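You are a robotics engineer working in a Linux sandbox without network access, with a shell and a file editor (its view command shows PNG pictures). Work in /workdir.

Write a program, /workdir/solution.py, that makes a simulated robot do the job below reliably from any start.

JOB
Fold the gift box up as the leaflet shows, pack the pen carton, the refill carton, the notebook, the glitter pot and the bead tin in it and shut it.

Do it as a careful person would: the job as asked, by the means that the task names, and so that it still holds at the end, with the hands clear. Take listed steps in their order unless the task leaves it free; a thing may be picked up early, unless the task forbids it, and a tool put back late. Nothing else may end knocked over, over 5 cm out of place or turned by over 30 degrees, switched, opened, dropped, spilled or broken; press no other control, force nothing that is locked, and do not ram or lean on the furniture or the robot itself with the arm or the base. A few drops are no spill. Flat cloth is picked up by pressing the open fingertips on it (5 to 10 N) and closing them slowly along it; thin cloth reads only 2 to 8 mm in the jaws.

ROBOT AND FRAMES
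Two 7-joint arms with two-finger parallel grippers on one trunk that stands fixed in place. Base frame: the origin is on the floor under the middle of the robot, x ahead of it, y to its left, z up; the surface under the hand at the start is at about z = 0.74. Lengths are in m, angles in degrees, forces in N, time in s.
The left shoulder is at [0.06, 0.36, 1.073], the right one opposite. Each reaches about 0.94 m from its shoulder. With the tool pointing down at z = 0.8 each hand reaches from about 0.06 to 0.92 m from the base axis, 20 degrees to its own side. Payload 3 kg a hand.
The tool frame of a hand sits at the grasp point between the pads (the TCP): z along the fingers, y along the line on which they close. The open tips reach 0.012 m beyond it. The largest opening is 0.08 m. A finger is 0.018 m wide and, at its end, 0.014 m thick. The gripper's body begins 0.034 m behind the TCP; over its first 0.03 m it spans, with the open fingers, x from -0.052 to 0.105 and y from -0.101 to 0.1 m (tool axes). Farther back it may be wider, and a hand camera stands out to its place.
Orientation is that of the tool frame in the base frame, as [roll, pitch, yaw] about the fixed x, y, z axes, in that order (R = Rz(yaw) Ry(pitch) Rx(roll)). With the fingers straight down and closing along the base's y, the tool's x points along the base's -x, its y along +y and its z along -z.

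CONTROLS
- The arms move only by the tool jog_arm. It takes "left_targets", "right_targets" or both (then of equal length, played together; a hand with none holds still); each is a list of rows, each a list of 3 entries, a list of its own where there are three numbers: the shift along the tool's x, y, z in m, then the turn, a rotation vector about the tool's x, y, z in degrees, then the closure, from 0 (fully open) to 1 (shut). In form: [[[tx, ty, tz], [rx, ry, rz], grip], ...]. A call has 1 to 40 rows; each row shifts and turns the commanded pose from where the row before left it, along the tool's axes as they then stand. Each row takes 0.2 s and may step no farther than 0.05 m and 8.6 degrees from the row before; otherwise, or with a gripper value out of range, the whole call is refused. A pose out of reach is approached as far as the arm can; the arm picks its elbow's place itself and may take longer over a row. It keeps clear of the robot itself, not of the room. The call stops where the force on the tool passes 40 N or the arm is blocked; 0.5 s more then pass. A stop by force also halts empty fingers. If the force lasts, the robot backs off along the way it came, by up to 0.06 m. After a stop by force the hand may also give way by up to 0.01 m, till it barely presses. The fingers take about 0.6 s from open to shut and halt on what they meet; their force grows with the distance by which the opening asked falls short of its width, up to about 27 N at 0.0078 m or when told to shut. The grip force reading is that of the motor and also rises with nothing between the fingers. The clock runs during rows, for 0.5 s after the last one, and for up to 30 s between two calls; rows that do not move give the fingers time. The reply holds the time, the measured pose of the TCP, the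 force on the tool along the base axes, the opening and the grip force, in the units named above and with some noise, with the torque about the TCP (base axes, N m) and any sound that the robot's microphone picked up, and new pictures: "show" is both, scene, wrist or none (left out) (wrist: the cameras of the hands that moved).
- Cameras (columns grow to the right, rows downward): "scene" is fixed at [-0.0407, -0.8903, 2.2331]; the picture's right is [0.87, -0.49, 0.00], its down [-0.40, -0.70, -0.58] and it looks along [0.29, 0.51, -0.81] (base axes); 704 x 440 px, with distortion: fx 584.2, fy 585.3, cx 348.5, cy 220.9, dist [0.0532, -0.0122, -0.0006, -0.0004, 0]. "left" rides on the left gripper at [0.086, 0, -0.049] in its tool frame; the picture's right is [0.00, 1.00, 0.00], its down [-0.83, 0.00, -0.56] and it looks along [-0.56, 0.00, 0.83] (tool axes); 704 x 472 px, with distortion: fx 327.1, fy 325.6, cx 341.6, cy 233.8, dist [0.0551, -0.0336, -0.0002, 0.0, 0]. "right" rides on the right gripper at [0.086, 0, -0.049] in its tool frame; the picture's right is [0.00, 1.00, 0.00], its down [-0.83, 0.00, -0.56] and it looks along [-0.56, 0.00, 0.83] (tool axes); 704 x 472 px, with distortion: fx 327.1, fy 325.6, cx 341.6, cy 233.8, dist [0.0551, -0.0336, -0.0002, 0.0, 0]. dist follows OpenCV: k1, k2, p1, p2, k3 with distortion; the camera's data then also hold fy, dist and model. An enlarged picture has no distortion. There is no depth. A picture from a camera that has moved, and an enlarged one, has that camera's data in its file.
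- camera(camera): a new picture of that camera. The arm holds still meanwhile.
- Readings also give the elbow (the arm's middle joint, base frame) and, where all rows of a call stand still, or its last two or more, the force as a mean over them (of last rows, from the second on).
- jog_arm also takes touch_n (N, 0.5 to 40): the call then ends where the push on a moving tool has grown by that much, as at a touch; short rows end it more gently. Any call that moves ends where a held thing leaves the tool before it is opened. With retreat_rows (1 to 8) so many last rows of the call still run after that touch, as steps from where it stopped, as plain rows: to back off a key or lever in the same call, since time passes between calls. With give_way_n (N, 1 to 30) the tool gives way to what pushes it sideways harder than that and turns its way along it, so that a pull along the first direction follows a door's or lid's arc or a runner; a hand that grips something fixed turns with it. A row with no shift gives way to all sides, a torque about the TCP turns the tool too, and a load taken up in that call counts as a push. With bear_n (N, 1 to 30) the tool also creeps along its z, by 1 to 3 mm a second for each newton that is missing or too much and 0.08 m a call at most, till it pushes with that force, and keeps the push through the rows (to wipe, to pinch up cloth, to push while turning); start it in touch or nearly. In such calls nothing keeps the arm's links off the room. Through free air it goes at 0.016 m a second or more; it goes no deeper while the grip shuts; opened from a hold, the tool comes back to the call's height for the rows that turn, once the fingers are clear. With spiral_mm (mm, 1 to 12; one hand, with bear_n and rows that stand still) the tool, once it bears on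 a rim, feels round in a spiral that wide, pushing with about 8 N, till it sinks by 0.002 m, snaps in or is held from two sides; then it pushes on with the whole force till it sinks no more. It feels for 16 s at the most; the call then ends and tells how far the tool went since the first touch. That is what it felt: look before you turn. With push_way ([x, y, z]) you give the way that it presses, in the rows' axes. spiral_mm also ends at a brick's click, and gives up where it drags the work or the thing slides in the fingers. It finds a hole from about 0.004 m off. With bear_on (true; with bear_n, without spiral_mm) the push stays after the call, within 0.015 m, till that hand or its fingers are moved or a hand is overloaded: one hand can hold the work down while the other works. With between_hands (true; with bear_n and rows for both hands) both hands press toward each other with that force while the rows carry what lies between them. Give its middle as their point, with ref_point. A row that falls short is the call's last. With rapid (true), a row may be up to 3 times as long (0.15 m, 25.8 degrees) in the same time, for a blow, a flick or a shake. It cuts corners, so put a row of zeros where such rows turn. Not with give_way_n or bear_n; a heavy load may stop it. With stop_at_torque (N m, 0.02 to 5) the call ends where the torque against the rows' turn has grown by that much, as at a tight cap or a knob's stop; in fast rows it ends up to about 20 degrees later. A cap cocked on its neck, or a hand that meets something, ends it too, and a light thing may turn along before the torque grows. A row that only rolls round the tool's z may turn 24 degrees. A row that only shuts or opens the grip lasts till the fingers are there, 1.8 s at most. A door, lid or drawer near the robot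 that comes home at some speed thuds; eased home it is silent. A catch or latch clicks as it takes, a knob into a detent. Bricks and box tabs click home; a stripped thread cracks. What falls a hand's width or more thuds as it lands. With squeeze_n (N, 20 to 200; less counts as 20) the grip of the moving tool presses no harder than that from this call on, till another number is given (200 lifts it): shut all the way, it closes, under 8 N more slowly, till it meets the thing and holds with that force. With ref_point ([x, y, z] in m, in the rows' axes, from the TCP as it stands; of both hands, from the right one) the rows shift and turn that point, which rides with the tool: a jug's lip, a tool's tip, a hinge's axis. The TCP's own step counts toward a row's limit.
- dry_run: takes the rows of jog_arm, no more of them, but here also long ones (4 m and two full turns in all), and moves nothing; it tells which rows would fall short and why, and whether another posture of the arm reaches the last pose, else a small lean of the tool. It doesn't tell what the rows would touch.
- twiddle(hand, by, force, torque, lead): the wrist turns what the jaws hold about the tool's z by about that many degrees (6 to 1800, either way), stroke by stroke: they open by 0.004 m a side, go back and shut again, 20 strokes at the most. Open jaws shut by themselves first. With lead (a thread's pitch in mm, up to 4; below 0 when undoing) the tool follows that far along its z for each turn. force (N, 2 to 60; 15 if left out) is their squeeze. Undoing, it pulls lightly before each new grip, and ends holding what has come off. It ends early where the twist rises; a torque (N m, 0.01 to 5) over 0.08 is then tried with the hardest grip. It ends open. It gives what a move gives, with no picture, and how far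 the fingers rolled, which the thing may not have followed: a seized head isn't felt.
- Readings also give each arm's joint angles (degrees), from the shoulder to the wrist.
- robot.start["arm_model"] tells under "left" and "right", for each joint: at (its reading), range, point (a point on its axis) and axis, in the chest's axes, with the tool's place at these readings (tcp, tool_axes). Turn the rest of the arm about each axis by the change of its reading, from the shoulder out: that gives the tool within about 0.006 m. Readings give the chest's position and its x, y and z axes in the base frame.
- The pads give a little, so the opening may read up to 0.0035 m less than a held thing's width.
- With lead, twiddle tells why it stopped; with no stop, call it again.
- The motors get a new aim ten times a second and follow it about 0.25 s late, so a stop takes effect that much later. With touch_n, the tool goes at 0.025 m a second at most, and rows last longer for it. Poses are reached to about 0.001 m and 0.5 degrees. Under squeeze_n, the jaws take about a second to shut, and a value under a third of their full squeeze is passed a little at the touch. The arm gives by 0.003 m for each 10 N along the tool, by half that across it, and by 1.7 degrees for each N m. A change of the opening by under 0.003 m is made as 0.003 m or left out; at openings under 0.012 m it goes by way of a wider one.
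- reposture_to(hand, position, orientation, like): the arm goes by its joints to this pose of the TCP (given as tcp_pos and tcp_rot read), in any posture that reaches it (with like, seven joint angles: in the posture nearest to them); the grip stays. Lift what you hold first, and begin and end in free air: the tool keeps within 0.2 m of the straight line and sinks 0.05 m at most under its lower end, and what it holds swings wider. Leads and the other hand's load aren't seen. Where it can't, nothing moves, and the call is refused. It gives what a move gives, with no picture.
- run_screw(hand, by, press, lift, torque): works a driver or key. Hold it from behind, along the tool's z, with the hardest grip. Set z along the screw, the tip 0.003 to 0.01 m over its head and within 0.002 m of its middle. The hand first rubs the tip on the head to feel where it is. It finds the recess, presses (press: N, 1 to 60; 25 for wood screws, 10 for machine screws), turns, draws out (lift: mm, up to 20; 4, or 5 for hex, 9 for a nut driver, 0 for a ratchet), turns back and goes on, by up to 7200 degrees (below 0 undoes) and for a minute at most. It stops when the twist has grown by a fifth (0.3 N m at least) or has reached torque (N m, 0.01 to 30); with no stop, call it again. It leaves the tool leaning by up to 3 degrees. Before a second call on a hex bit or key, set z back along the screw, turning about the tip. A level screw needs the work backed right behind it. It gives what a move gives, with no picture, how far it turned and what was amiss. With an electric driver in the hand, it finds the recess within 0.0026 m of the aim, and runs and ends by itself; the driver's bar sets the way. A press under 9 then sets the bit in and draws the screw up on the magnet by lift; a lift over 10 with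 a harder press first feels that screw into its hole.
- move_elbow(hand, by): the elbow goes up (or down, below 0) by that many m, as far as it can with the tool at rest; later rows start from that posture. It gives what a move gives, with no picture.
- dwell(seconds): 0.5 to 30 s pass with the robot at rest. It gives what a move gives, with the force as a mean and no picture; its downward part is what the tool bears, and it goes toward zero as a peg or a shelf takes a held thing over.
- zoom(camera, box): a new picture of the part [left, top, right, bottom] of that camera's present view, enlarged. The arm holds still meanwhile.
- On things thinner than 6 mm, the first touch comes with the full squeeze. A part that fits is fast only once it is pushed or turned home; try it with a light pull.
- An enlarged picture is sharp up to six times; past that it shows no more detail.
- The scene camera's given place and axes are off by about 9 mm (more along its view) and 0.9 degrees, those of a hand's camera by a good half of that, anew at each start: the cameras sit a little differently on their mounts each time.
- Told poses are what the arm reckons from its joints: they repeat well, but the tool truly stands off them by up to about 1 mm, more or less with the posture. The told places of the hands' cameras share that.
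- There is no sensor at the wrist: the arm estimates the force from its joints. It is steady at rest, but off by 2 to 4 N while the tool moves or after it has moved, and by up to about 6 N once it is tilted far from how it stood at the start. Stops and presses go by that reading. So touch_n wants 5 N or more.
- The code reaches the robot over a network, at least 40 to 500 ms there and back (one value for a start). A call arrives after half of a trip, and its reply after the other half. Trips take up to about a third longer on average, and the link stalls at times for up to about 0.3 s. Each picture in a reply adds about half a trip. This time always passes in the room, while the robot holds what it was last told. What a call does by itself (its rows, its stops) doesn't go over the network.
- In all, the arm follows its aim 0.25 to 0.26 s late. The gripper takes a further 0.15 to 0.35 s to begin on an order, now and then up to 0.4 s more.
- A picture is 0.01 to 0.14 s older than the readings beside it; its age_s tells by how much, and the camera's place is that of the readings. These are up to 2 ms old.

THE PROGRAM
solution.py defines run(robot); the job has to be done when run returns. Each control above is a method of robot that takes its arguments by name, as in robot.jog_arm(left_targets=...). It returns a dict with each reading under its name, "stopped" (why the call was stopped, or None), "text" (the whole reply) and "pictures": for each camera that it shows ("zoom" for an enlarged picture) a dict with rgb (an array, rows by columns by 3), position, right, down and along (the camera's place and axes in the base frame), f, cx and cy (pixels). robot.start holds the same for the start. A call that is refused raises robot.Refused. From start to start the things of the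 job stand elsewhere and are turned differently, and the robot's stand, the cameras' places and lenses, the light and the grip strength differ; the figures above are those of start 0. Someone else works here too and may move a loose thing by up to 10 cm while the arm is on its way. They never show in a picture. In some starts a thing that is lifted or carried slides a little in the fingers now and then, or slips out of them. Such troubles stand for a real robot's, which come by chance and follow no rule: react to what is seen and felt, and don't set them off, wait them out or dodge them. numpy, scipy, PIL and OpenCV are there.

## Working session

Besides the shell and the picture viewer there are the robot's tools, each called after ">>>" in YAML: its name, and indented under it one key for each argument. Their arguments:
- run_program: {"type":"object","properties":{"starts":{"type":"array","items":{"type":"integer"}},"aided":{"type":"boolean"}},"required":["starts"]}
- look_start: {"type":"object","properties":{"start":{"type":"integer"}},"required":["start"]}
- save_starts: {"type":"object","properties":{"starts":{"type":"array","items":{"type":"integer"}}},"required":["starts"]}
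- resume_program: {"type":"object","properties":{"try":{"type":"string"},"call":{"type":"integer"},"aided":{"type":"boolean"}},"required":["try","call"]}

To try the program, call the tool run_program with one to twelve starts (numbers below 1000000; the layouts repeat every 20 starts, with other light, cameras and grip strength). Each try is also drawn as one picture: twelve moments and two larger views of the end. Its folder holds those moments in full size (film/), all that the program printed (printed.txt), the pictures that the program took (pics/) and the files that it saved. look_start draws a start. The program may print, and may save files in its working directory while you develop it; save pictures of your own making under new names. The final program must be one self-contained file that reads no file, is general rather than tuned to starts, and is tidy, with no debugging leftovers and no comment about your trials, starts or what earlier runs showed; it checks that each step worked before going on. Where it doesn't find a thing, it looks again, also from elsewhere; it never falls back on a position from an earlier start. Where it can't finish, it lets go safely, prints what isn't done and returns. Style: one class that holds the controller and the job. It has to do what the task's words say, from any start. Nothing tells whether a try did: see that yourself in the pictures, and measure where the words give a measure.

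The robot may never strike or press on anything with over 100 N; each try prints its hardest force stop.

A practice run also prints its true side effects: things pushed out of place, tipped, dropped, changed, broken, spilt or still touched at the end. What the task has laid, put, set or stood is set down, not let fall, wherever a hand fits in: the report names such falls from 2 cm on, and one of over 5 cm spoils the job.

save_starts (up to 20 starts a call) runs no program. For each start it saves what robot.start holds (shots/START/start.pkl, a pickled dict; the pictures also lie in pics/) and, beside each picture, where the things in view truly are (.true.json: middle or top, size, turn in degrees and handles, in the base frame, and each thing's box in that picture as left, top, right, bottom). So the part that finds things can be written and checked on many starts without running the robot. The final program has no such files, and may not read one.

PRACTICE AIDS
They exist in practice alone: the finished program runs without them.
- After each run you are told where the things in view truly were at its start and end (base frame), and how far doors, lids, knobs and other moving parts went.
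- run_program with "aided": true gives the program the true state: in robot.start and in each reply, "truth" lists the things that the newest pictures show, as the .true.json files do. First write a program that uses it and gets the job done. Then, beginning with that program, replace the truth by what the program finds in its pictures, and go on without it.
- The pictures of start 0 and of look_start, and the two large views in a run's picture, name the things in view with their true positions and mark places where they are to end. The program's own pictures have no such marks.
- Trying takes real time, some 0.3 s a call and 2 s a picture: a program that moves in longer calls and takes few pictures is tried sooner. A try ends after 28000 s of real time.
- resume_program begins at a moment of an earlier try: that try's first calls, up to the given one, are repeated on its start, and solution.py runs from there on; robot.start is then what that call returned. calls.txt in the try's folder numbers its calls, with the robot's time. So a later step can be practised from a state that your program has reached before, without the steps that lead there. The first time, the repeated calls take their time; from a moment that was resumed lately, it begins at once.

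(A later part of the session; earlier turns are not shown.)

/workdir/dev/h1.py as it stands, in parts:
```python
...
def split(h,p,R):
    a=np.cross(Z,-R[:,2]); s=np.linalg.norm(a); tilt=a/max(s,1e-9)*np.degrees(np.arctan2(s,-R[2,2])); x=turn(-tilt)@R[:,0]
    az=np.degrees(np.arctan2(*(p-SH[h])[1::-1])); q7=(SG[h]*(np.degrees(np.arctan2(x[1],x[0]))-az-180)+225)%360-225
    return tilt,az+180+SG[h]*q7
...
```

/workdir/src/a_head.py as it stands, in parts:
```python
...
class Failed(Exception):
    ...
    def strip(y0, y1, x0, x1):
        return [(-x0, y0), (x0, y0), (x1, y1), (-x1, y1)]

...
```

```bash
cd /workdir; for s in 63 65 79; do grep -m2 'out of reach' runs/091_start$s/log.txt | cut -c1-200; done; python3 - <<'E'
import glob,collections
M=collections.defaultdict(dict)
for f in sorted(glob.glob('/workdir/runs/091*/margin.txt')):
    s=f.split('start')[1][:2]
    for l in open(f):
        t,fn,ln,m,box,n=l.strip().split('|')
        try: m=int(m)
        except: print(l[:200]); continue
        k=(t[9:] if t.startswith('fold') else t,fn); M[k][s]=min(M[k].get(s,(99,))[0],m),ln
for k,v in M.items():
    if min(x[0] for x in v.values())<22: print(k,' '.join(f'{s}:{m[0]}' for s,m in v.items()),min(v.values())[1])
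E
grep -h 'place tray\|place far wing' runs/091_start{61,62,66,69,71,73,76}/log.txt | cut -c1-100 | uniq
```

```text
  ! 475 ['left hand out of reach, approached as far as the arm can: row 10 (row 10: the arm is stretched; short by 0.012 m and 5.0 degrees)']
FAILED check the order 475 a pose of the left hand is out of reach
  ! 472 ['left hand out of reach, approached as far as the arm can: row 14 (row 14: the arm is stretched; short by 0.011 m and 7.0 degrees)']
FAILED check the order 472 a pose of the left hand is out of reach
  ! 60 ['left hand out of reach, approached as far as the arm can: row 10 (row 10: the arm would meet the other arm; short by 0.004 m and 0.0 degrees)']
FAILED fold the near side 60 a pose of the left hand is out of reach
('near side', 'pry left') 61:27 62:35 63:11 65:6 66:19 67:5 69:1 70:4 71:11 76:31 79:36 842
('near side', 'sweep left') 61:21 63:34 66:20 76:26 882
('front wall', 'roll_front left') 61:7 62:8 63:7 65:9 66:10 67:10 69:8 70:9 71:9 73:0 76:11 991
('front ears', 'fold_ears left') 62:35 70:11 73:26 947
  place tray [ 393.3 -188.2   -3.2] [71.1] -> [ 442.4 -137.8    2.7] [0.8]
  place tray [550.1 -28.  -16.2] [29.9] -> [508.4 -67.6  -4.8] [0.]
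  place far wing [507.2 -69.4  -5. ] [0.] -> [507.2 -69.4  -5. ] [0.]
  place far wing [507.2 -67.3  -5. ] [0.] -> [507.2 -67.3  -5. ] [0.]
  place far wing [507.4 -67.1  -5.1] [0.] -> [507.4 -67.1  -5.1] [0.]
  place far wing [507.4 -65.9  -5. ] [0.] -> [507.4 -65.9  -5. ] [0.]
  place tray [ 489.5 -129.    -6. ] [0.] -> [ 489.5 -129.    -6. ] [0.]
  place far wing [ 484.8 -127.    -5.2] [0.] -> [ 484.8 -127.    -5.2] [0.]
  place far wing [ 485.  -126.5   -5.3] [0.] -> [ 485.  -126.5   -5.3] [0.]
  place far wing [ 485.3 -125.2   -5.3] [0.] -> [ 485.3 -125.2   -5.3] [0.]
  place far wing [ 485.6 -124.7   -5.3] [0.] -> [ 485.6 -124.7   -5.3] [0.]
  place tray [517.8 -36.1  -3.4] [0.] -> [517.8 -36.1  -3.4] [0.]
  place far wing [514.1 -43.6  -3.7] [0.] -> [514.1 -43.6  -3.7] [0.]
  place tray [546.1 -70.8  -3.5] [0.] -> [546.1 -70.8  -3.5] [0.]
  place tray [594.2 -36.4  -6.4] [0.] -> [594.2 -36.4  -6.4] [0.]
  place far wing [588.3 -93.9  -6.8] [0.] -> [588.3 -93.9  -6.8] [0.]
  place far wing [588.6 -94.   -6.8] [0.] -> [588.6 -94.   -6.8] [0.]
  place tray [ 460.9 -149.6   -9.2] [14.7] -> [ 479.4 -149.9   -2.5] [0.]
```

```bash
cd /workdir; wc -l src/*.py; cat src/a_head.py src/b_move.py
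```

```text
  194 src/a_head.py
  203 src/b_move.py
  234 src/c_see.py
   73 src/d_find.py
  385 src/e_job.py
  176 src/f_pack.py
  132 src/g_shut.py
 1397 total
"""Fold the gift box, pack the order in it and shut it.

Lengths are in mm, heights count from the table top and angles are in degrees. The box frame lies under the middle
of the box's floor: X points to the side that is far from the robot, Y to the front wall and away from the lid.
"""
from collections import namedtuple
from contextlib import suppress
from functools import partial
from types import SimpleNamespace

import cv2
import numpy as np
from scipy.spatial.transform import Rotation

TABLE = 740.0
HALF = 1.45  # half the card's thickness
UP = np.array([0.0, 0.0, 1.0])
TIPS = (0, 0, 12)  # the finger tips in the tool frame
HAND_HULL = np.array([[(-55, -104, -130), (34, 104, -32)], [(-60, -50, -330), (108, 50, -28)],
                      [(-11, -62, -34), (11, 62, 13)]])  # body, wrist with camera, fingers
HANDS = ('left', 'right')
SIGN = {'left': 1, 'right': -1}
OTHER = {'left': 'right', 'right': 'left'}
SHOULDER = {'left': np.array([60.0, 360.0]), 'right': np.array([60.0, -360.0])}
SIDE = {-1: 'near', 1: 'far'}
END = {-1: 'back', 1: 'front'}

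# name: (length, width, height), hues of its rim (None: grey), its place in the box and the bearing of the camera there
ITEMS = {
    'pen carton': ((148, 24, 20), (250, 305), (-47, -2, 90)),
    'refill carton': ((118, 22, 17), (195, 235), (48, -2, 90)),
    'notebook': ((76, 54, 17), (110, 175), (0, -38, 180)),
    'glitter pot': ((35, 35, 19), (22, 68), (-25, 36, 180)),
    'bead tin': ((41, 41, 19), None, (25, 35, 180)),
}
SURE = (0.95, 1.15)  # the score from which a coloured and a grey item count as found
GRIP = 7  # height of the finger tips over the bottom of a held item
CARRY = 70  # height of the finger tips while they carry
ASIDE = 18  # how far the cartons are pushed on toward the sides, where the fingers could not set them
BOARD = (280, 190, 18)
LEAFLET = (420, 134, 265)  # width of its face, how far that leans back, height

# What each stage needs, in the box frame: places that the wrists go to, points that have to be before the leaflet,
# points that have to be off the board and points that have to be on the table.
Room = namedtuple('Room', 'left right before off on')
FLOOR = [(-80, -85), (-80, 85)]
FRONT = [(-140, 158), (-88, 205), (0, 205), (88, 205), (140, 158)]
TRAY = [(-100, 105), (0, 105), (100, 105)]
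ROOM = {
    'far side': Room([(22, 140), (-16, 66)], [(102, -66), (20, -66)], [(200, -130), (200, 0), (145, 155), (135, -310)],
                     FRONT, FLOOR),
    'tray': Room([(0, 70), (85, 170), (0, 300)], [(0, -70), (-85, -170), (85, -170)],
                 [(165, -150), (165, 150), (135, -310)], FRONT + [(-110, 245), (0, 260), (110, 245)], FLOOR),
    'far wing': Room([(10, -97), (-16, -131)], [(86, -290), (15, -290)], [(190, -340), (190, -240), (110, 100)],
                     TRAY, FLOOR + [(-60, -290)]),
    'near wing': Room([(-10, -97), (16, -131)], [(-86, -290), (0, -345), (0, -410)], [(110, -330), (110, 100)],
                      TRAY, FLOOR + [(-140, -300), (-20, -375)]),
    'lid': Room([(95, 0), (0, -38), (0, 230)], [(0, -330), (0, -440), (0, -100)], [(175, -50), (175, 50), (110, -330)],
                TRAY + [(0, 150)], FLOOR),
}

# The ways in which the panels beyond the front wall and the back wall may stand: flat, sprung back, or in place.
CURLS = [{'wall top': top, 'inner wall': inner} for top, inner in ((1.4, 1.4), (53, 20), (53, 40), (50, 62), (81, 98))]
LIDS = [{'lid': fold} for fold in (0, 9, 20, 35, 47, 60, 75, 84, 92)]

Pose = namedtuple('Pose', 'position axes opening')
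Pad = namedtuple('Pad', 'hand crease outward camera')


class Failed(Exception):
    """A move was stopped, or a step did not work."""


def vec(*values):
    return np.array(values, float)


def along(angle):
    return vec(np.cos(np.radians(angle)), np.sin(np.radians(angle)))


def across(angle):
    return along(angle + 90)


def bearing(way):
    return np.degrees(np.arctan2(way[1], way[0]))


def unit(vectors):
    return vectors / np.maximum(np.linalg.norm(vectors, axis=-1, keepdims=True), 1e-9)


def turn(rotvec):
    return Rotation.from_rotvec(rotvec, degrees=True).as_matrix()


def spin(yaw):
    return turn(UP * yaw)


def wrap(angle, period=360):
    return (angle + period / 2) % period - period / 2


def placed(points, pose):
    """Points of a thing that stands at pose (x, y, yaw), in the frame that the pose is given in."""
    return np.asarray(points, float) @ spin(pose[2]).T + vec(pose[0], pose[1], 0)


def tool(camera, lean=(0, 0)):
    """Axes of a hand that points down, its camera to one side and its top leaning by so many degrees to X and Y."""
    x = unit(vec(*camera[:2], 0))
    return turn(vec(-lean[1], lean[0], 0)) @ np.stack([x, np.cross(-UP, x), -UP], 1)


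def on_card(*links, off=-HALF):
    """The end of a chain of panels (length, fold), on its outer face: outward from the first crease, and height."""
    point, angle = vec(0, HALF), 0
    for length, fold in links:
        angle += fold
        point = point + length * along(angle)
    return point + off * across(angle)


def dots(corners, step):
    """Points along the outline of a convex shape, the outward normal at each and the number of its edge."""
    corners = np.asarray(corners, float)
    points, normals, numbers = [], [], []
    for i, (a, b) in enumerate(zip(corners, np.roll(corners, -1, 0))):
        normal = unit(vec(b[1] - a[1], a[0] - b[0], 0))
        normal *= np.sign(normal[:2] @ (a - corners.mean(0)))
        count = max(1, round(np.linalg.norm(b - a) / step))
        points += [(*(a + (b - a) * (k + 0.5) / count), 0) for k in range(count)]
        normals += [normal] * count
        numbers += [i] * count
    return np.array(points), np.array(normals), np.array(numbers)


def oblong(length, width):
    return [(-length / 2, -width / 2), (length / 2, -width / 2), (length / 2, width / 2), (-length / 2, width / 2)]


def outside(points, pose, size):
    """How far points lie outside an oblong that stands at pose (x, y, yaw)."""
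    beyond = abs(((points - vec(*pose[:2], 0)) @ spin(pose[2]))[..., :2]) - vec(*size[:2]) / 2
    return np.linalg.norm(np.maximum(beyond, 0), axis=-1) + np.minimum(beyond.max(-1), 0)


def family(name):
    """A panel and all that hang on it."""
    return [name] + [kin for child, panel in PANELS.items() if panel.parent == name for kin in family(child)]


def blank():
    """The panels of the flat card. The first edge of each is the crease that joins it to its parent."""
    def strip(y0, y1, x0, x1):
        return [(-x0, y0), (x0, y0), (x1, y1), (-x1, y1)]

    shapes = {
        'floor': (None, strip(-96.5, 96.5, 91.5, 91.5)),
        'front wall': ('floor', strip(96.5, 144.7, 91.5, 91.5)),
        'wall top': ('front wall', strip(144.7, 151.2, 88.5, 88.5)),
        'inner wall': ('wall top', strip(151.2, 197.4, 88.5, 86)),
        'back wall': ('floor', strip(-96.5, -144.5, 91.5, 91.5)),
        'lid': ('back wall', strip(-144.5, -327.6, 87, 87)),
        'flap': ('lid', strip(-327.6, -366.8, 82.2, 70.3)),
    }
    for sx, side in SIDE.items():
        for name, parent, corners in (
                ('side', 'floor', [(91.5, -93.3), (91.5, 93.3), (139, 93.3), (139, -93.3)]),
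                ('front ear', f'{side} side', [(94, 93.3), (137.5, 93.3), (137.5, 132.9), (127, 152.9), (94, 152.9)]),
                ('back ear', f'{side} side', [(94, -93.3), (137.5, -93.3), (137.5, -128.8), (127, -148.8), (94, -148.8)]),
                ('wing', 'lid', [(87, -149.3), (87, -320.5), (126.5, -304.8), (126.5, -193.6), (118.7, -179.1),
                                 (110.3, -166.1), (104, -158.8), (96, -153.1)])):
            shapes[f'{side} {name}'] = (parent, [(sx * x, y) for x, y in corners])
    panels = {}
    for name, (parent, corners) in shapes.items():
        points, normals, numbers = dots(corners, 7)
        first = np.unique(numbers, return_index=True)[1]
        panels[name] = SimpleNamespace(
            parent=parent, points=points, normals=normals, crease=numbers == 0, hinge=points[0],
            axis=np.cross(-normals[0], UP), sides=normals[first], limits=(points * normals)[first].sum(1))
    edge = panels['inner wall'].points
    edge[(edge[:, 1] > 197) & (abs(abs(edge[:, 0]) - 50) < 17), 1] += 2.7  # the two tabs
    for panel in panels.values():
        if panel.parent:
            parent = panels[panel.parent]
            parent.crease |= abs((parent.points - panel.hinge) @ panel.normals[0]) < 0.1
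    return panels


PANELS = blank()
SLOTS = [np.concatenate(part) for part in zip(*(dots(np.add(oblong(36.5, 4.6), (x, 90.2)), 3) for x in (-50, 50)))]


class GiftBox:
    """Drives the two arms, keeps track of the card and its folds, and does the job."""

    def __init__(self, robot):
        self.robot, self.now = robot, dict(robot.start)
        self.aim = {hand: Pose(*self.measured(hand), min(self.width(hand), 80)) for hand in HANDS}
        self.mount = {hand: np.zeros(6) for hand in HANDS}
        self.angle = dict.fromkeys(PANELS, 0.0)
        self.box = vec(500, -130, 0)
        self.white = np.ones(3, np.float32)
        self.items = {}
        self.board = self.leaflet = self.table_edge = self.held = self.in_hand = None

    # ---------------------------------------------------------------- readings

    def call(self, control, **arguments):
        try:
            reply = getattr(self.robot, control)(**arguments)
        except self.robot.Refused as refusal:
            raise Failed(f'{control} was refused: {refusal}') from refusal
        self.now.update(reply)
        return reply

    def measured(self, hand):
        axes = Rotation.from_euler('xyz', self.now[f'{hand}_tcp_rot'], degrees=True).as_matrix()
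        return 1000 * vec(*self.now[f'{hand}_tcp_pos']) - TABLE * UP, axes

    def width(self, hand):
        return 1000 * self.now[f'{hand}_width']

    def force(self, hand):
        return vec(*self.now[f'{hand}_wrist_force']) @ spin(self.box[2])

    def in_box(self, points):
        return (points - vec(*self.box[:2], 0)) @ spin(self.box[2])

    def place_of(self, hand, point=TIPS):
        position, axes = self.measured(hand)
        return self.in_box(position + axes @ point)

    def jacobian(self, hand):
        model = self.robot.start['arm_model'][hand]
        points, axes = np.array([*model['point'], model['tcp']]), np.array(model['axis'])
        for i, change in enumerate(np.subtract(self.now[f'{hand}_joint angles'], model['at'])):
            rotation = turn(axes[i] * change)
            points[i + 1:] = (points[i + 1:] - points[i]) @ rotation.T + points[i]
            axes[i + 1:] = axes[i + 1:] @ rotation.T
        return np.vstack([np.cross(axes, points[7] - points[:7]).T, axes.T])

    # ---------------------------------------------------------------- moving

    def pose(self, hand, place, axes, point=TIPS, opening=None, push=None):
        """The pose that brings a point of the tool to a place in the box frame, allowing for the give under a push."""
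        axes = spin(self.box[2]) @ axes
        position = placed(place, self.box) - axes @ point
        if push is not None:
            force, jacobian = spin(self.box[2]) @ push, self.jacobian(hand)
            torque = np.cross(axes @ point, force) / 1000
            give = jacobian @ (vec(0.5, 0.5, 0.5, 0.5, 1.4, 1.4, 1.4) * (np.r_[force, torque] @ jacobian))
            position = position + give[:3] + axes @ (vec(0.145, 0.145, 0.29) * (force @ axes))
            axes = turn(np.degrees(give[3:] / 1000) + 1.7 * torque) @ axes
        return Pose(position, axes, opening)

    def rows(self, hand, way, speed, rate):
        """Rows for jog_arm that lead through the poses of a way, at so many mm and degrees a second at the most."""
        rows = []
        for position, axes, opening in way:
            start = self.aim[hand]
            rotvec = Rotation.from_matrix(start.axes.T @ axes).as_rotvec(degrees=True)
            seconds = max(np.linalg.norm(position - start.position) / speed, np.linalg.norm(rotvec) / rate)
            count = max(1, int(np.ceil(seconds / 0.2 - 1e-6)))
            self.aim[hand] = Pose(position, axes, start.opening if opening is None else opening)
            grip = float(np.clip(1 - self.aim[hand].opening / 80, 0, 1))
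            for k in range(count):
                shift = (position - start.position) @ start.axes @ turn(rotvec * k / count) / count / 1000
                rows.append([shift.tolist(), (rotvec / count).tolist(), grip])
        return rows

    def move(self, hand, way, speed=200, rate=40, other_way=None, **options):
        """Move a hand, or both, through the poses of a way."""
        ways = {hand: way, OTHER[hand]: other_way} if other_way else {hand: way}
        rows = {hand: self.rows(hand, way, speed, rate) for hand, way in ways.items()}
        count = max(map(len, rows.values()))
        for mine in rows.values():
            mine += [[[0, 0, 0], [0, 0, 0], mine[-1][2]]] * (count - len(mine))
        for first in range(0, count, 40):
            reply = self.call('jog_arm', **{f'{h}_targets': rows[h][first:first + 40] for h in rows}, **options)
            short = 'out of reach' in reply['text']
            if reply['stopped'] or short:
                for halted in HANDS if reply['stopped'] else rows:
                    self.aim[halted] = Pose(*self.measured(halted), self.aim[halted].opening)
                raise Failed(reply['stopped'] or f'a pose of the {hand} hand is out of reach')

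    def feel(self, hand, way, speed, **options):
        """Move as far as it goes: a stop is no failure here."""
        with suppress(Failed):
            self.move(hand, way, speed, **options)

    def shifted(self, hand, shift, opening=None):
        return Pose(self.aim[hand].position + shift, self.aim[hand].axes, opening)

    @staticmethod
    def backed(pose, distance):
        """A pose moved on the level toward the side of its camera."""
        return pose._replace(position=pose.position + distance * unit(pose.axes[:, 0] * (1, 1, 0)))

    @staticmethod
    def wrist_turn(hand, position, axes):
        """The tool's tilt, and the bearing of its camera, counted on the way round that the last joint can go."""
        pivot = np.cross(UP, -axes[:, 2])
        tilt = unit(pivot) * np.degrees(np.arctan2(np.linalg.norm(pivot), -axes[2, 2]))
        middle = bearing(position[:2] - SHOULDER[hand]) + 180 - 45 * SIGN[hand]
        return tilt, middle + wrap(bearing(turn(-tilt) @ axes[:, 0]) - middle)

    def travel(self, hand, goal, height=95, speed=250):
        """Go up to a height, across, and down to a pose in free air."""
        start = self.aim[hand]
        (tilt0, yaw0), (tilt1, yaw1) = (self.wrist_turn(hand, *pose[:2]) for pose in (start, goal))
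        top0, top1 = (vec(*pose.position[:2], max(pose.position[2], height)) for pose in (start, goal))
        count = 1 + int(max(np.linalg.norm(top1 - top0) / (0.18 * speed),
                            np.hypot(yaw1 - yaw0, np.linalg.norm(tilt1 - tilt0)) / 8))
        way = [Pose(top0, start.axes, None)]
        for k in [*np.arange(1, count + 1) / count, 1]:
            axes = turn(tilt0 + k * (tilt1 - tilt0)) @ tool(along(yaw0 + k * (yaw1 - yaw0)))
            way.append(Pose(top0 + k * (top1 - top0), axes, goal.opening))
        for above in (60, 45, 30, 15, 0):
            if above <= top1[2] - goal.position[2]:
                way.append(goal._replace(position=goal.position + above * UP))
        self.move(hand, way, speed, 42)

    def settle(self, hand):
        """In free air, take the measured pose for the commanded one where a stop has set them apart."""
        position, axes = self.measured(hand)
        aim = self.aim[hand]
        if np.linalg.norm(position - aim.position) > 2.5 or np.linalg.norm(axes - aim.axes) > 0.035:
            self.aim[hand] = Pose(position, axes, aim.opening)

    def wait(self, seconds):
        self.call('dwell', seconds=seconds)

    def rest(self, hand, y=190):
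        """Hover beside the tray, with the camera on it. The right hand goes over the lid, once that is up."""
        sign = SIGN[hand]
        goal = self.pose(hand, (0, sign * y, 110), tool((0, sign), (0, 10 * sign)), opening=80)
        if np.linalg.norm(goal.position - self.aim[hand].position) > 4:
            self.travel(hand, goal, 260 if hand == 'right' and self.angle['back wall'] > 15 else 95)

    def park(self, hand):
        self.travel(hand, Pose(vec(500, 370 * SIGN[hand] - 70, 300), tool((-1, 0)), None), 200)

    def hold(self, hand, spot, lean=0, push=31):
        """Press the card on the table with the open finger tips, after a last look from just above it."""
        if self.held == (hand, spot):
            return
        last, before = self.held or (hand, (np.inf, np.inf))
        height = 25 if np.linalg.norm(np.subtract(spot, before)) < 45 else 95
        self.let_go()
        if last != hand:
            self.rest(last)
        axes, point = tool((0, SIGN[hand]), (0, lean * SIGN[hand])), (9 * (lean > 0), 0, 12)

        def at(z, force=0):
            return self.pose(hand, (*spot, z), axes, point, 80, -force * UP)

        for _ in range(3):
            self.travel(hand, at(25), height)
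            if self.look() < 8:
                break
        idle = self.force(hand)[2]
        self.held = hand, spot
        self.move(hand, [at(12)], 60)
        self.move(hand, [at(3.2), at(3.2, 0.8 * push)], 20)
        self.move(hand, [at(3.2, 1.8 * push - (self.force(hand)[2] - idle))], 20)
        if self.force(hand)[2] - idle < 0.6 * push:
            raise Failed('the hand does not bear on the card')

    def let_go(self):
        if self.held:
            hand, self.held = self.held[0], None
            position, axes = self.measured(hand)
            self.move(hand, [Pose(position + 10 * UP, axes, None)], 30)

    def at(self, pad, spot, push=None, opening=80, x=0, y=None, lean=0, pitch=0, yaw=0):
        """The pose that brings the tip of the outer pad to a spot (outward from a crease, height), pushing so hard.

        x and y name another point of the tips, toward the camera and outward. lean tilts the top of the hand outward,
        pitch lowers the camera and yaw brings it inward.
        """
        outward, camera = vec(*pad.outward, 0), vec(*pad.camera, 0)
        axes = turn(np.cross(outward, camera) * yaw) @ turn(np.cross(UP, camera) * pitch) @ tool(camera, outward * lean)
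        place = vec(*pad.crease, spot[1]) + outward * spot[0] + camera * x
        push = None if push is None else outward * push[0] + UP * push[1]
        return self.pose(pad.hand, place, axes, self.pad_point(pad, x, opening / 2 if y is None else y), opening, push)

    @staticmethod
    def pad_point(pad, x, y):
        return vec(x, y * np.sign(tool(pad.camera)[:2, 1] @ pad.outward), TIPS[2])

    def pad_spot(self, pad, x, y):
        place = self.place_of(pad.hand, self.pad_point(pad, x, y))
        return vec((place[:2] - pad.crease) @ pad.outward, place[2])
```

```bash
cd /workdir; cat src/c_see.py
```

```text
    # ---------------------------------------------------------------- seeing

    def view(self, hand):
        """A picture of a hand's camera, with a map of how pink it is. Burnt-out pixels count as half pink."""
        picture = self.call('camera', camera=hand)['pictures'][hand]
        return self.develop(hand, picture, self.measured(hand), self.width(hand), self.measured(OTHER[hand]))

    @staticmethod
    def develop(hand, picture, pose, width, other):
        rgb = cv2.GaussianBlur(picture['rgb'].astype(np.float32), (0, 0), 0.7)
        light = cv2.GaussianBlur(rgb.sum(2), (0, 0), 5) + 60
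        pink = rgb @ np.float32([1, -1.6, 0.6]) / light / 0.08 + 0.5 * np.clip((rgb.min(2) - 235) / 15, 0, 1)
        return SimpleNamespace(hand=hand, picture=picture, rgb=rgb, pink=pink, pose=pose, width=width, other=other)

    def eye(self, view):
        """The camera's place and axes, corrected for the way it sits on its mount."""
        picture, mount = view.picture, self.mount[view.hand]
        axes = np.array([picture['right'], picture['down'], picture['along']]).T
        return 1000 * np.array(picture['position']) - TABLE * UP + axes @ mount[:3], axes @ turn(mount[3:])

    def pixels(self, view, points):
        place, axes = self.eye(view)
        picture, seen = view.picture, (points - place) @ axes
        x, y = np.moveaxis(seen[..., :2] / np.maximum(seen[..., 2:], 1), -1, 0)
        k1, k2, p1, p2, k3 = picture.get('dist', np.zeros(5))
        r2 = np.minimum(x * x + y * y, 2)
        gain = 1 + r2 * (k1 + r2 * (k2 + r2 * k3))
        u, v = x * gain + 2 * p1 * x * y + p2 * (r2 + 2 * x * x), y * gain + p1 * (r2 + 2 * y * y) + 2 * p2 * x * y
        return np.stack([picture['cx'] + picture['f'] * u, picture['cy'] + picture.get('fy', picture['f']) * v], -1)

    def in_sight(self, view, points):
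        """Which points lie in the picture and are hidden neither by the hand's fingers nor by the other hand."""
        uv = self.pixels(view, points)
        inside = ((uv > 4) & (uv < vec(*view.pink.shape[::-1]) - 5)).all(-1)
        position, axes = view.pose
        start, end = (self.eye(view)[0] - position) @ axes, (points - position) @ axes
        for x in (-9, 9):
            share = (start[0] - x) / np.maximum(start[0] - end[..., 0], 1e-3)
            y, z = (start[k] + share * (end[..., k] - start[k]) for k in (1, 2))
            gap = abs(y) - view.width / 2
            inside &= ~((share < 1) & (z < 15) & (gap > -3) & (gap < 17 + 0.4 * (12 - z)))
        position, axes = view.other
        start, way = (self.eye(view)[0] - position) @ axes, (points - self.eye(view)[0]) @ axes + 1e-9
        for low, high in HAND_HULL:
            ends = np.stack([(low - start) / way, (high - start) / way])
            inside &= np.maximum(ends.min(0).max(-1), 0) > np.minimum(ends.max(0).min(-1), 1)
        return inside

    @staticmethod
    def sample(image, uv):
        return cv2.remap(image, np.clip(uv, -9, 9999).astype(np.float32), None, cv2.INTER_LINEAR,
                         borderMode=cv2.BORDER_REPLICATE)

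    def plan_view(self, view, middle, reach, height, scale):
        """The picture as seen straight from above on a level plane; rows follow y, columns x."""
        steps = np.arange(-reach, reach + 0.1, scale)
        x, y = np.meshgrid(middle[0] + steps, middle[1] + steps)
        points = np.stack([x, y, np.full_like(x, height)], -1)
        uv = self.pixels(view, points)
        return self.sample(view.rgb, uv), self.sample(view.pink, uv), self.in_sight(view, points)

    @staticmethod
    def edge_ways(rgb, seen):
        """Direction of the edge at each pixel, as cosine and sine of twice its angle, faded out where it is weak."""
        image = np.log(rgb + 25)
        dx, dy = (cv2.Sobel(image, cv2.CV_32F, 1 - k, k) for k in (0, 1))
        strength = ((dx * dx + dy * dy).sum(2) + 0.12) / np.maximum(seen, 1e-6)
        return np.dstack([(dx * dx - dy * dy).sum(2), (2 * dx * dy).sum(2)]) / strength[..., None]

    @staticmethod
    def match(maps, pattern, middle, scale, yaws):
        """The best place for a pattern on plan views. pattern(yaw) gives points and their weights in each map."""
        maps, best = maps.astype(np.float32), (-np.inf, None)
        for yaw in yaws:
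            points, weights = pattern(yaw)
            cells = np.round(placed(points, (0, 0, yaw))[:, 1::-1] / scale).astype(int)
            size = abs(cells).max(0)
            kernel = np.zeros((*(2 * size + 1), maps.shape[2]), np.float32)
            np.add.at(kernel, tuple((cells + size).T), weights)
            score = sum(cv2.filter2D(maps[..., k], -1, kernel[..., k], borderType=cv2.BORDER_CONSTANT)
                        for k in range(maps.shape[2]))
            _, top, _, cell = cv2.minMaxLoc(score)
            if top > best[0]:
                best = top, vec(*(middle[:2] + (vec(*cell) - (len(score) - 1) / 2) * scale), yaw)
        return best

    # ---------------------------------------------------------------- finding the box

    def shape(self):
        """For each panel, the turn and shift that take it from the flat card to where it is now."""
        frames = {}
        for name, panel in PANELS.items():
            if panel.parent is None:
                frames[name] = placed(np.eye(3), (0, 0, self.box[2])).T, vec(*self.box[:2], HALF)
            else:
                (axes, origin), fold = frames[panel.parent], turn(panel.axis * self.angle[name])
                frames[name] = axes @ fold, origin + axes @ (panel.hinge - fold @ panel.hinge)
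        return frames

    @staticmethod
    def first_hit(frames, eye, points):
        """How far toward each point a ray goes until it meets the card, 1 being at the point."""
        nearest = np.full(len(points), np.inf)
        for name, (axes, origin) in frames.items():
            start, way = (eye - origin) @ axes, (points - eye) @ axes
            share = -start[2] / (way[:, 2] + 1e-9)
            inside = ((start + share[:, None] * way) @ PANELS[name].sides.T < PANELS[name].limits + 1).all(1)
            nearest = np.where(inside & (share > 0), np.minimum(nearest, share), nearest)
        return nearest

    def outline(self, view, names=PANELS, cuts=False):
        """The edges of the card that the view should show against something else than card."""
        frames, eye, parts = self.shape(), self.eye(view)[0], []
        for name in names:
            panel, (axes, origin) = PANELS[name], frames[name]
            toward = unit((eye - origin) @ axes - panel.points)
            outward = unit(np.cross(np.cross(panel.normals, UP), toward))
            outward *= np.sign((outward * panel.normals).sum(1))[:, None]
            local = panel.points + HALF * np.where(panel.crease[:, None], outward, UP * np.sign(toward[:, 2:]))
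            cut = ~panel.crease & ((toward * panel.normals).sum(1) > 0.5) & cuts
            parts.append((np.full(len(local), name, object), local, local @ axes.T + origin, outward @ axes.T,
                          np.cross(panel.normals, UP) @ axes.T, cut, abs(toward[:, 2]) > 0.12))
        if 'floor' in names:
            (axes, origin), (local, inward, _) = frames['floor'], SLOTS
            local, near = local + HALF * UP, np.linalg.norm(eye - placed((0, 90, 0), self.box)) < 300
            parts.append((np.full(len(local), 'floor', object), local, local @ axes.T + origin, -inward @ axes.T,
                          np.cross(inward, UP) @ axes.T, np.full(len(local), True), np.full(len(local), near)))
        owner, local, points, outward, tangent, cut, facing = (np.concatenate(part) for part in zip(*parts))
        distance = np.linalg.norm(points - eye, axis=1)
        clear = np.isinf(self.first_hit(frames, eye, points + outward * (3 + distance / 150)[:, None]))
        clear |= cut & ((1 - self.first_hit(frames, eye, points)) * distance < 2)
        keep = clear & facing & self.in_sight(view, points)
        points, uv = points[keep], self.pixels(view, points[keep])
        normal = unit(self.pixels(view, points + tangent[keep]) - uv)[:, ::-1] * (1, -1)
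        normal *= np.sign(((self.pixels(view, points + outward[keep]) - uv) * normal).sum(1))[:, None]
        return SimpleNamespace(view=view, owner=owner[keep], local=local[keep], points=points, uv=uv, normal=normal,
                               scale=distance[keep] / view.picture['f'])

    def snap(self, edges, reach):
        """For each point of an outline, how far along its normal the pink ends, in pixels, and how sharply."""
        if not len(edges.uv):
            return np.zeros(0), np.zeros(0)
        limit = np.maximum(reach / edges.scale, 1.5)
        steps = np.arange(-np.ceil(min(limit.max(), 30)) - 2, np.ceil(min(limit.max(), 30)) + 2.1, 0.5)
        tangent = edges.normal[:, ::-1] * (1, -1)
        line = edges.uv[:, None] + steps[:, None] * edges.normal[:, None]
        pink = sum(self.sample(edges.view.pink, line + k * tangent[:, None]) for k in (-2, 0, 2)) / 3
        drop, steps = pink[:, :-6] - pink[:, 6:], steps[3:-3]
        drop = np.where(pink[:, 6:] < np.maximum(0.7 * pink[:, :-6], 0.55), drop, 0)
        best = np.argmax(np.where(abs(steps) <= limit[:, None], drop, -9), 1)
        rows = np.arange(len(best))
        near = np.clip(best[:, None] + np.arange(-3, 4), 0, len(steps) - 1)
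        weight = np.maximum(drop[rows[:, None], near] - 0.5 * drop[rows, best][:, None], 0) + 1e-6
        return (steps[near] * weight).sum(1) / weight.sum(1), np.clip(drop[rows, best] / 0.45, 0, 1)

    def fit(self, views, loose=(), reaches=(8, 4, 2.5), calibrate=False):
        """Lay the model on the pictures, by the place of the box and its folds, of which the loose ones are little known.

        The cameras may shift a little to suit; to calibrate, they may shift more, and the shift is kept.
        """
        def take(values):
            self.box = values[:3]
            self.angle.update(zip(hinges, values[3:]))
            self.mount = dict(zip(HANDS, values[-12:].reshape(2, 6)))

        def offsets(values):
            take(values)
            frames, rows = self.shape(), []
            for edges in found:
                points = np.empty_like(edges.local)
                for name in set(edges.owner):
                    mine = edges.owner == name
                    points[mine] = edges.local[mine] @ frames[name][0].T + frames[name][1]
                rows.append(((self.pixels(edges.view, points) - edges.uv) * edges.normal).sum(1))
            return np.concatenate(rows)

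        hinges, mount = [name for name in PANELS if self.angle[name] or name in loose], self.mount
        values = guess = np.r_[self.box, [self.angle[name] for name in hinges], mount['left'], mount['right']]
        doubt = np.r_[vec(5, 5, 1.5) / (4 if self.held else 1), [5 if name in loose else 2 for name in hinges],
                      np.repeat([0.4, 0.12] * 2, 3) * (8 if calibrate else 1)]
        for reach in reaches:
            found = [self.outline(view) for view in views]
            shift, sharp = np.hstack([self.snap(edges, reach) for edges in found])
            noise = np.hypot(0.5, 0.5 / np.concatenate([edges.scale for edges in found])) * reach / 2.5
            slope = np.stack([offsets(values + nudge) for nudge in np.diag(doubt / 100)], 1) * 100 / noise[:, None]
            step = np.zeros(len(values))
            for _ in range(15):
                weighted = slope.T * 0.3 * sharp * (sharp > 0.4) / (1 + (slope @ step - shift / noise) ** 2)
                step = np.linalg.solve(weighted @ slope + np.eye(len(step)),
                                       weighted @ (shift / noise) + (guess - values) / doubt)
            values = values + step * doubt
            take(values)
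        if not calibrate:
            self.mount = mount

    def agreement(self, views, names=PANELS, cuts=False):
        """How many points of the model's outline the pictures bear out, and their share of those not burnt out."""
        good = known = 0
        for edges in (self.outline(view, names, cuts) for view in views):
            if len(edges.uv):
                sharp = self.snap(edges, 1.5)[1] > 0.4
                burnt = self.sample(edges.view.rgb, (edges.uv - 2 * edges.normal)[None])[0].min(1) > 230
                good, known = good + sharp.sum(), known + (sharp | ~burnt).sum()
        return good, good / max(known, 1)

    def seek_box(self, views, reach, swing):
        """Try places and turns round the expected one, and keep that which shows pink inside the outline only."""
        outlines, best = [self.outline(view) for view in views], (-np.inf, None)
        steps = np.arange(-reach, reach + 1, 8)
        shifts = np.stack([*np.meshgrid(steps, steps), np.zeros((len(steps),) * 2)], -1).reshape(-1, 1, 3)
        middle = vec(*self.box[:2], 0)
        for yaw in np.arange(-swing, swing + 1, 2.5):
            score = np.zeros(len(shifts))
            for edges in (edges for edges in outlines if len(edges.uv)):
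                points = (edges.points[::2] - middle) @ spin(yaw).T + middle + shifts
                uv, gap = self.pixels(edges.view, points), (7 / edges.scale[:, None] * edges.normal)[::2]
                inner, outer = (np.clip(self.sample(edges.view.pink, uv + k * gap), 0.2, 0.8) for k in (-1, 1))
                score += ((inner - outer) * self.in_sight(edges.view, points)).sum(1)
            if score.max() > best[0]:
                best = score.max(), self.box + shifts[score.argmax(), 0] + yaw * UP
        self.box = best[1]

    def gauge(self, views, name, low, high, variants):
        """Find the fold of a panel between two angles, and which variant of the folds beyond it suits best."""
        angles, found = np.arange(low, high + 1, 2.0), []
        for variant in variants:
            scores = []
            for angle in angles:
                self.angle.update({**variant, name: angle})
                scores.append(sum((self.snap(self.outline(view, family(name), True), 1)[1] - 0.35).sum() for view in views))
            scores = np.convolve(np.pad(scores, 1, 'edge'), [1, 2, 1], 'valid')
            found.append((scores.max(), {**variant, name: angles[scores.argmax()]}))
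        self.angle.update(max(found, key=lambda pair: pair[0])[1])
```

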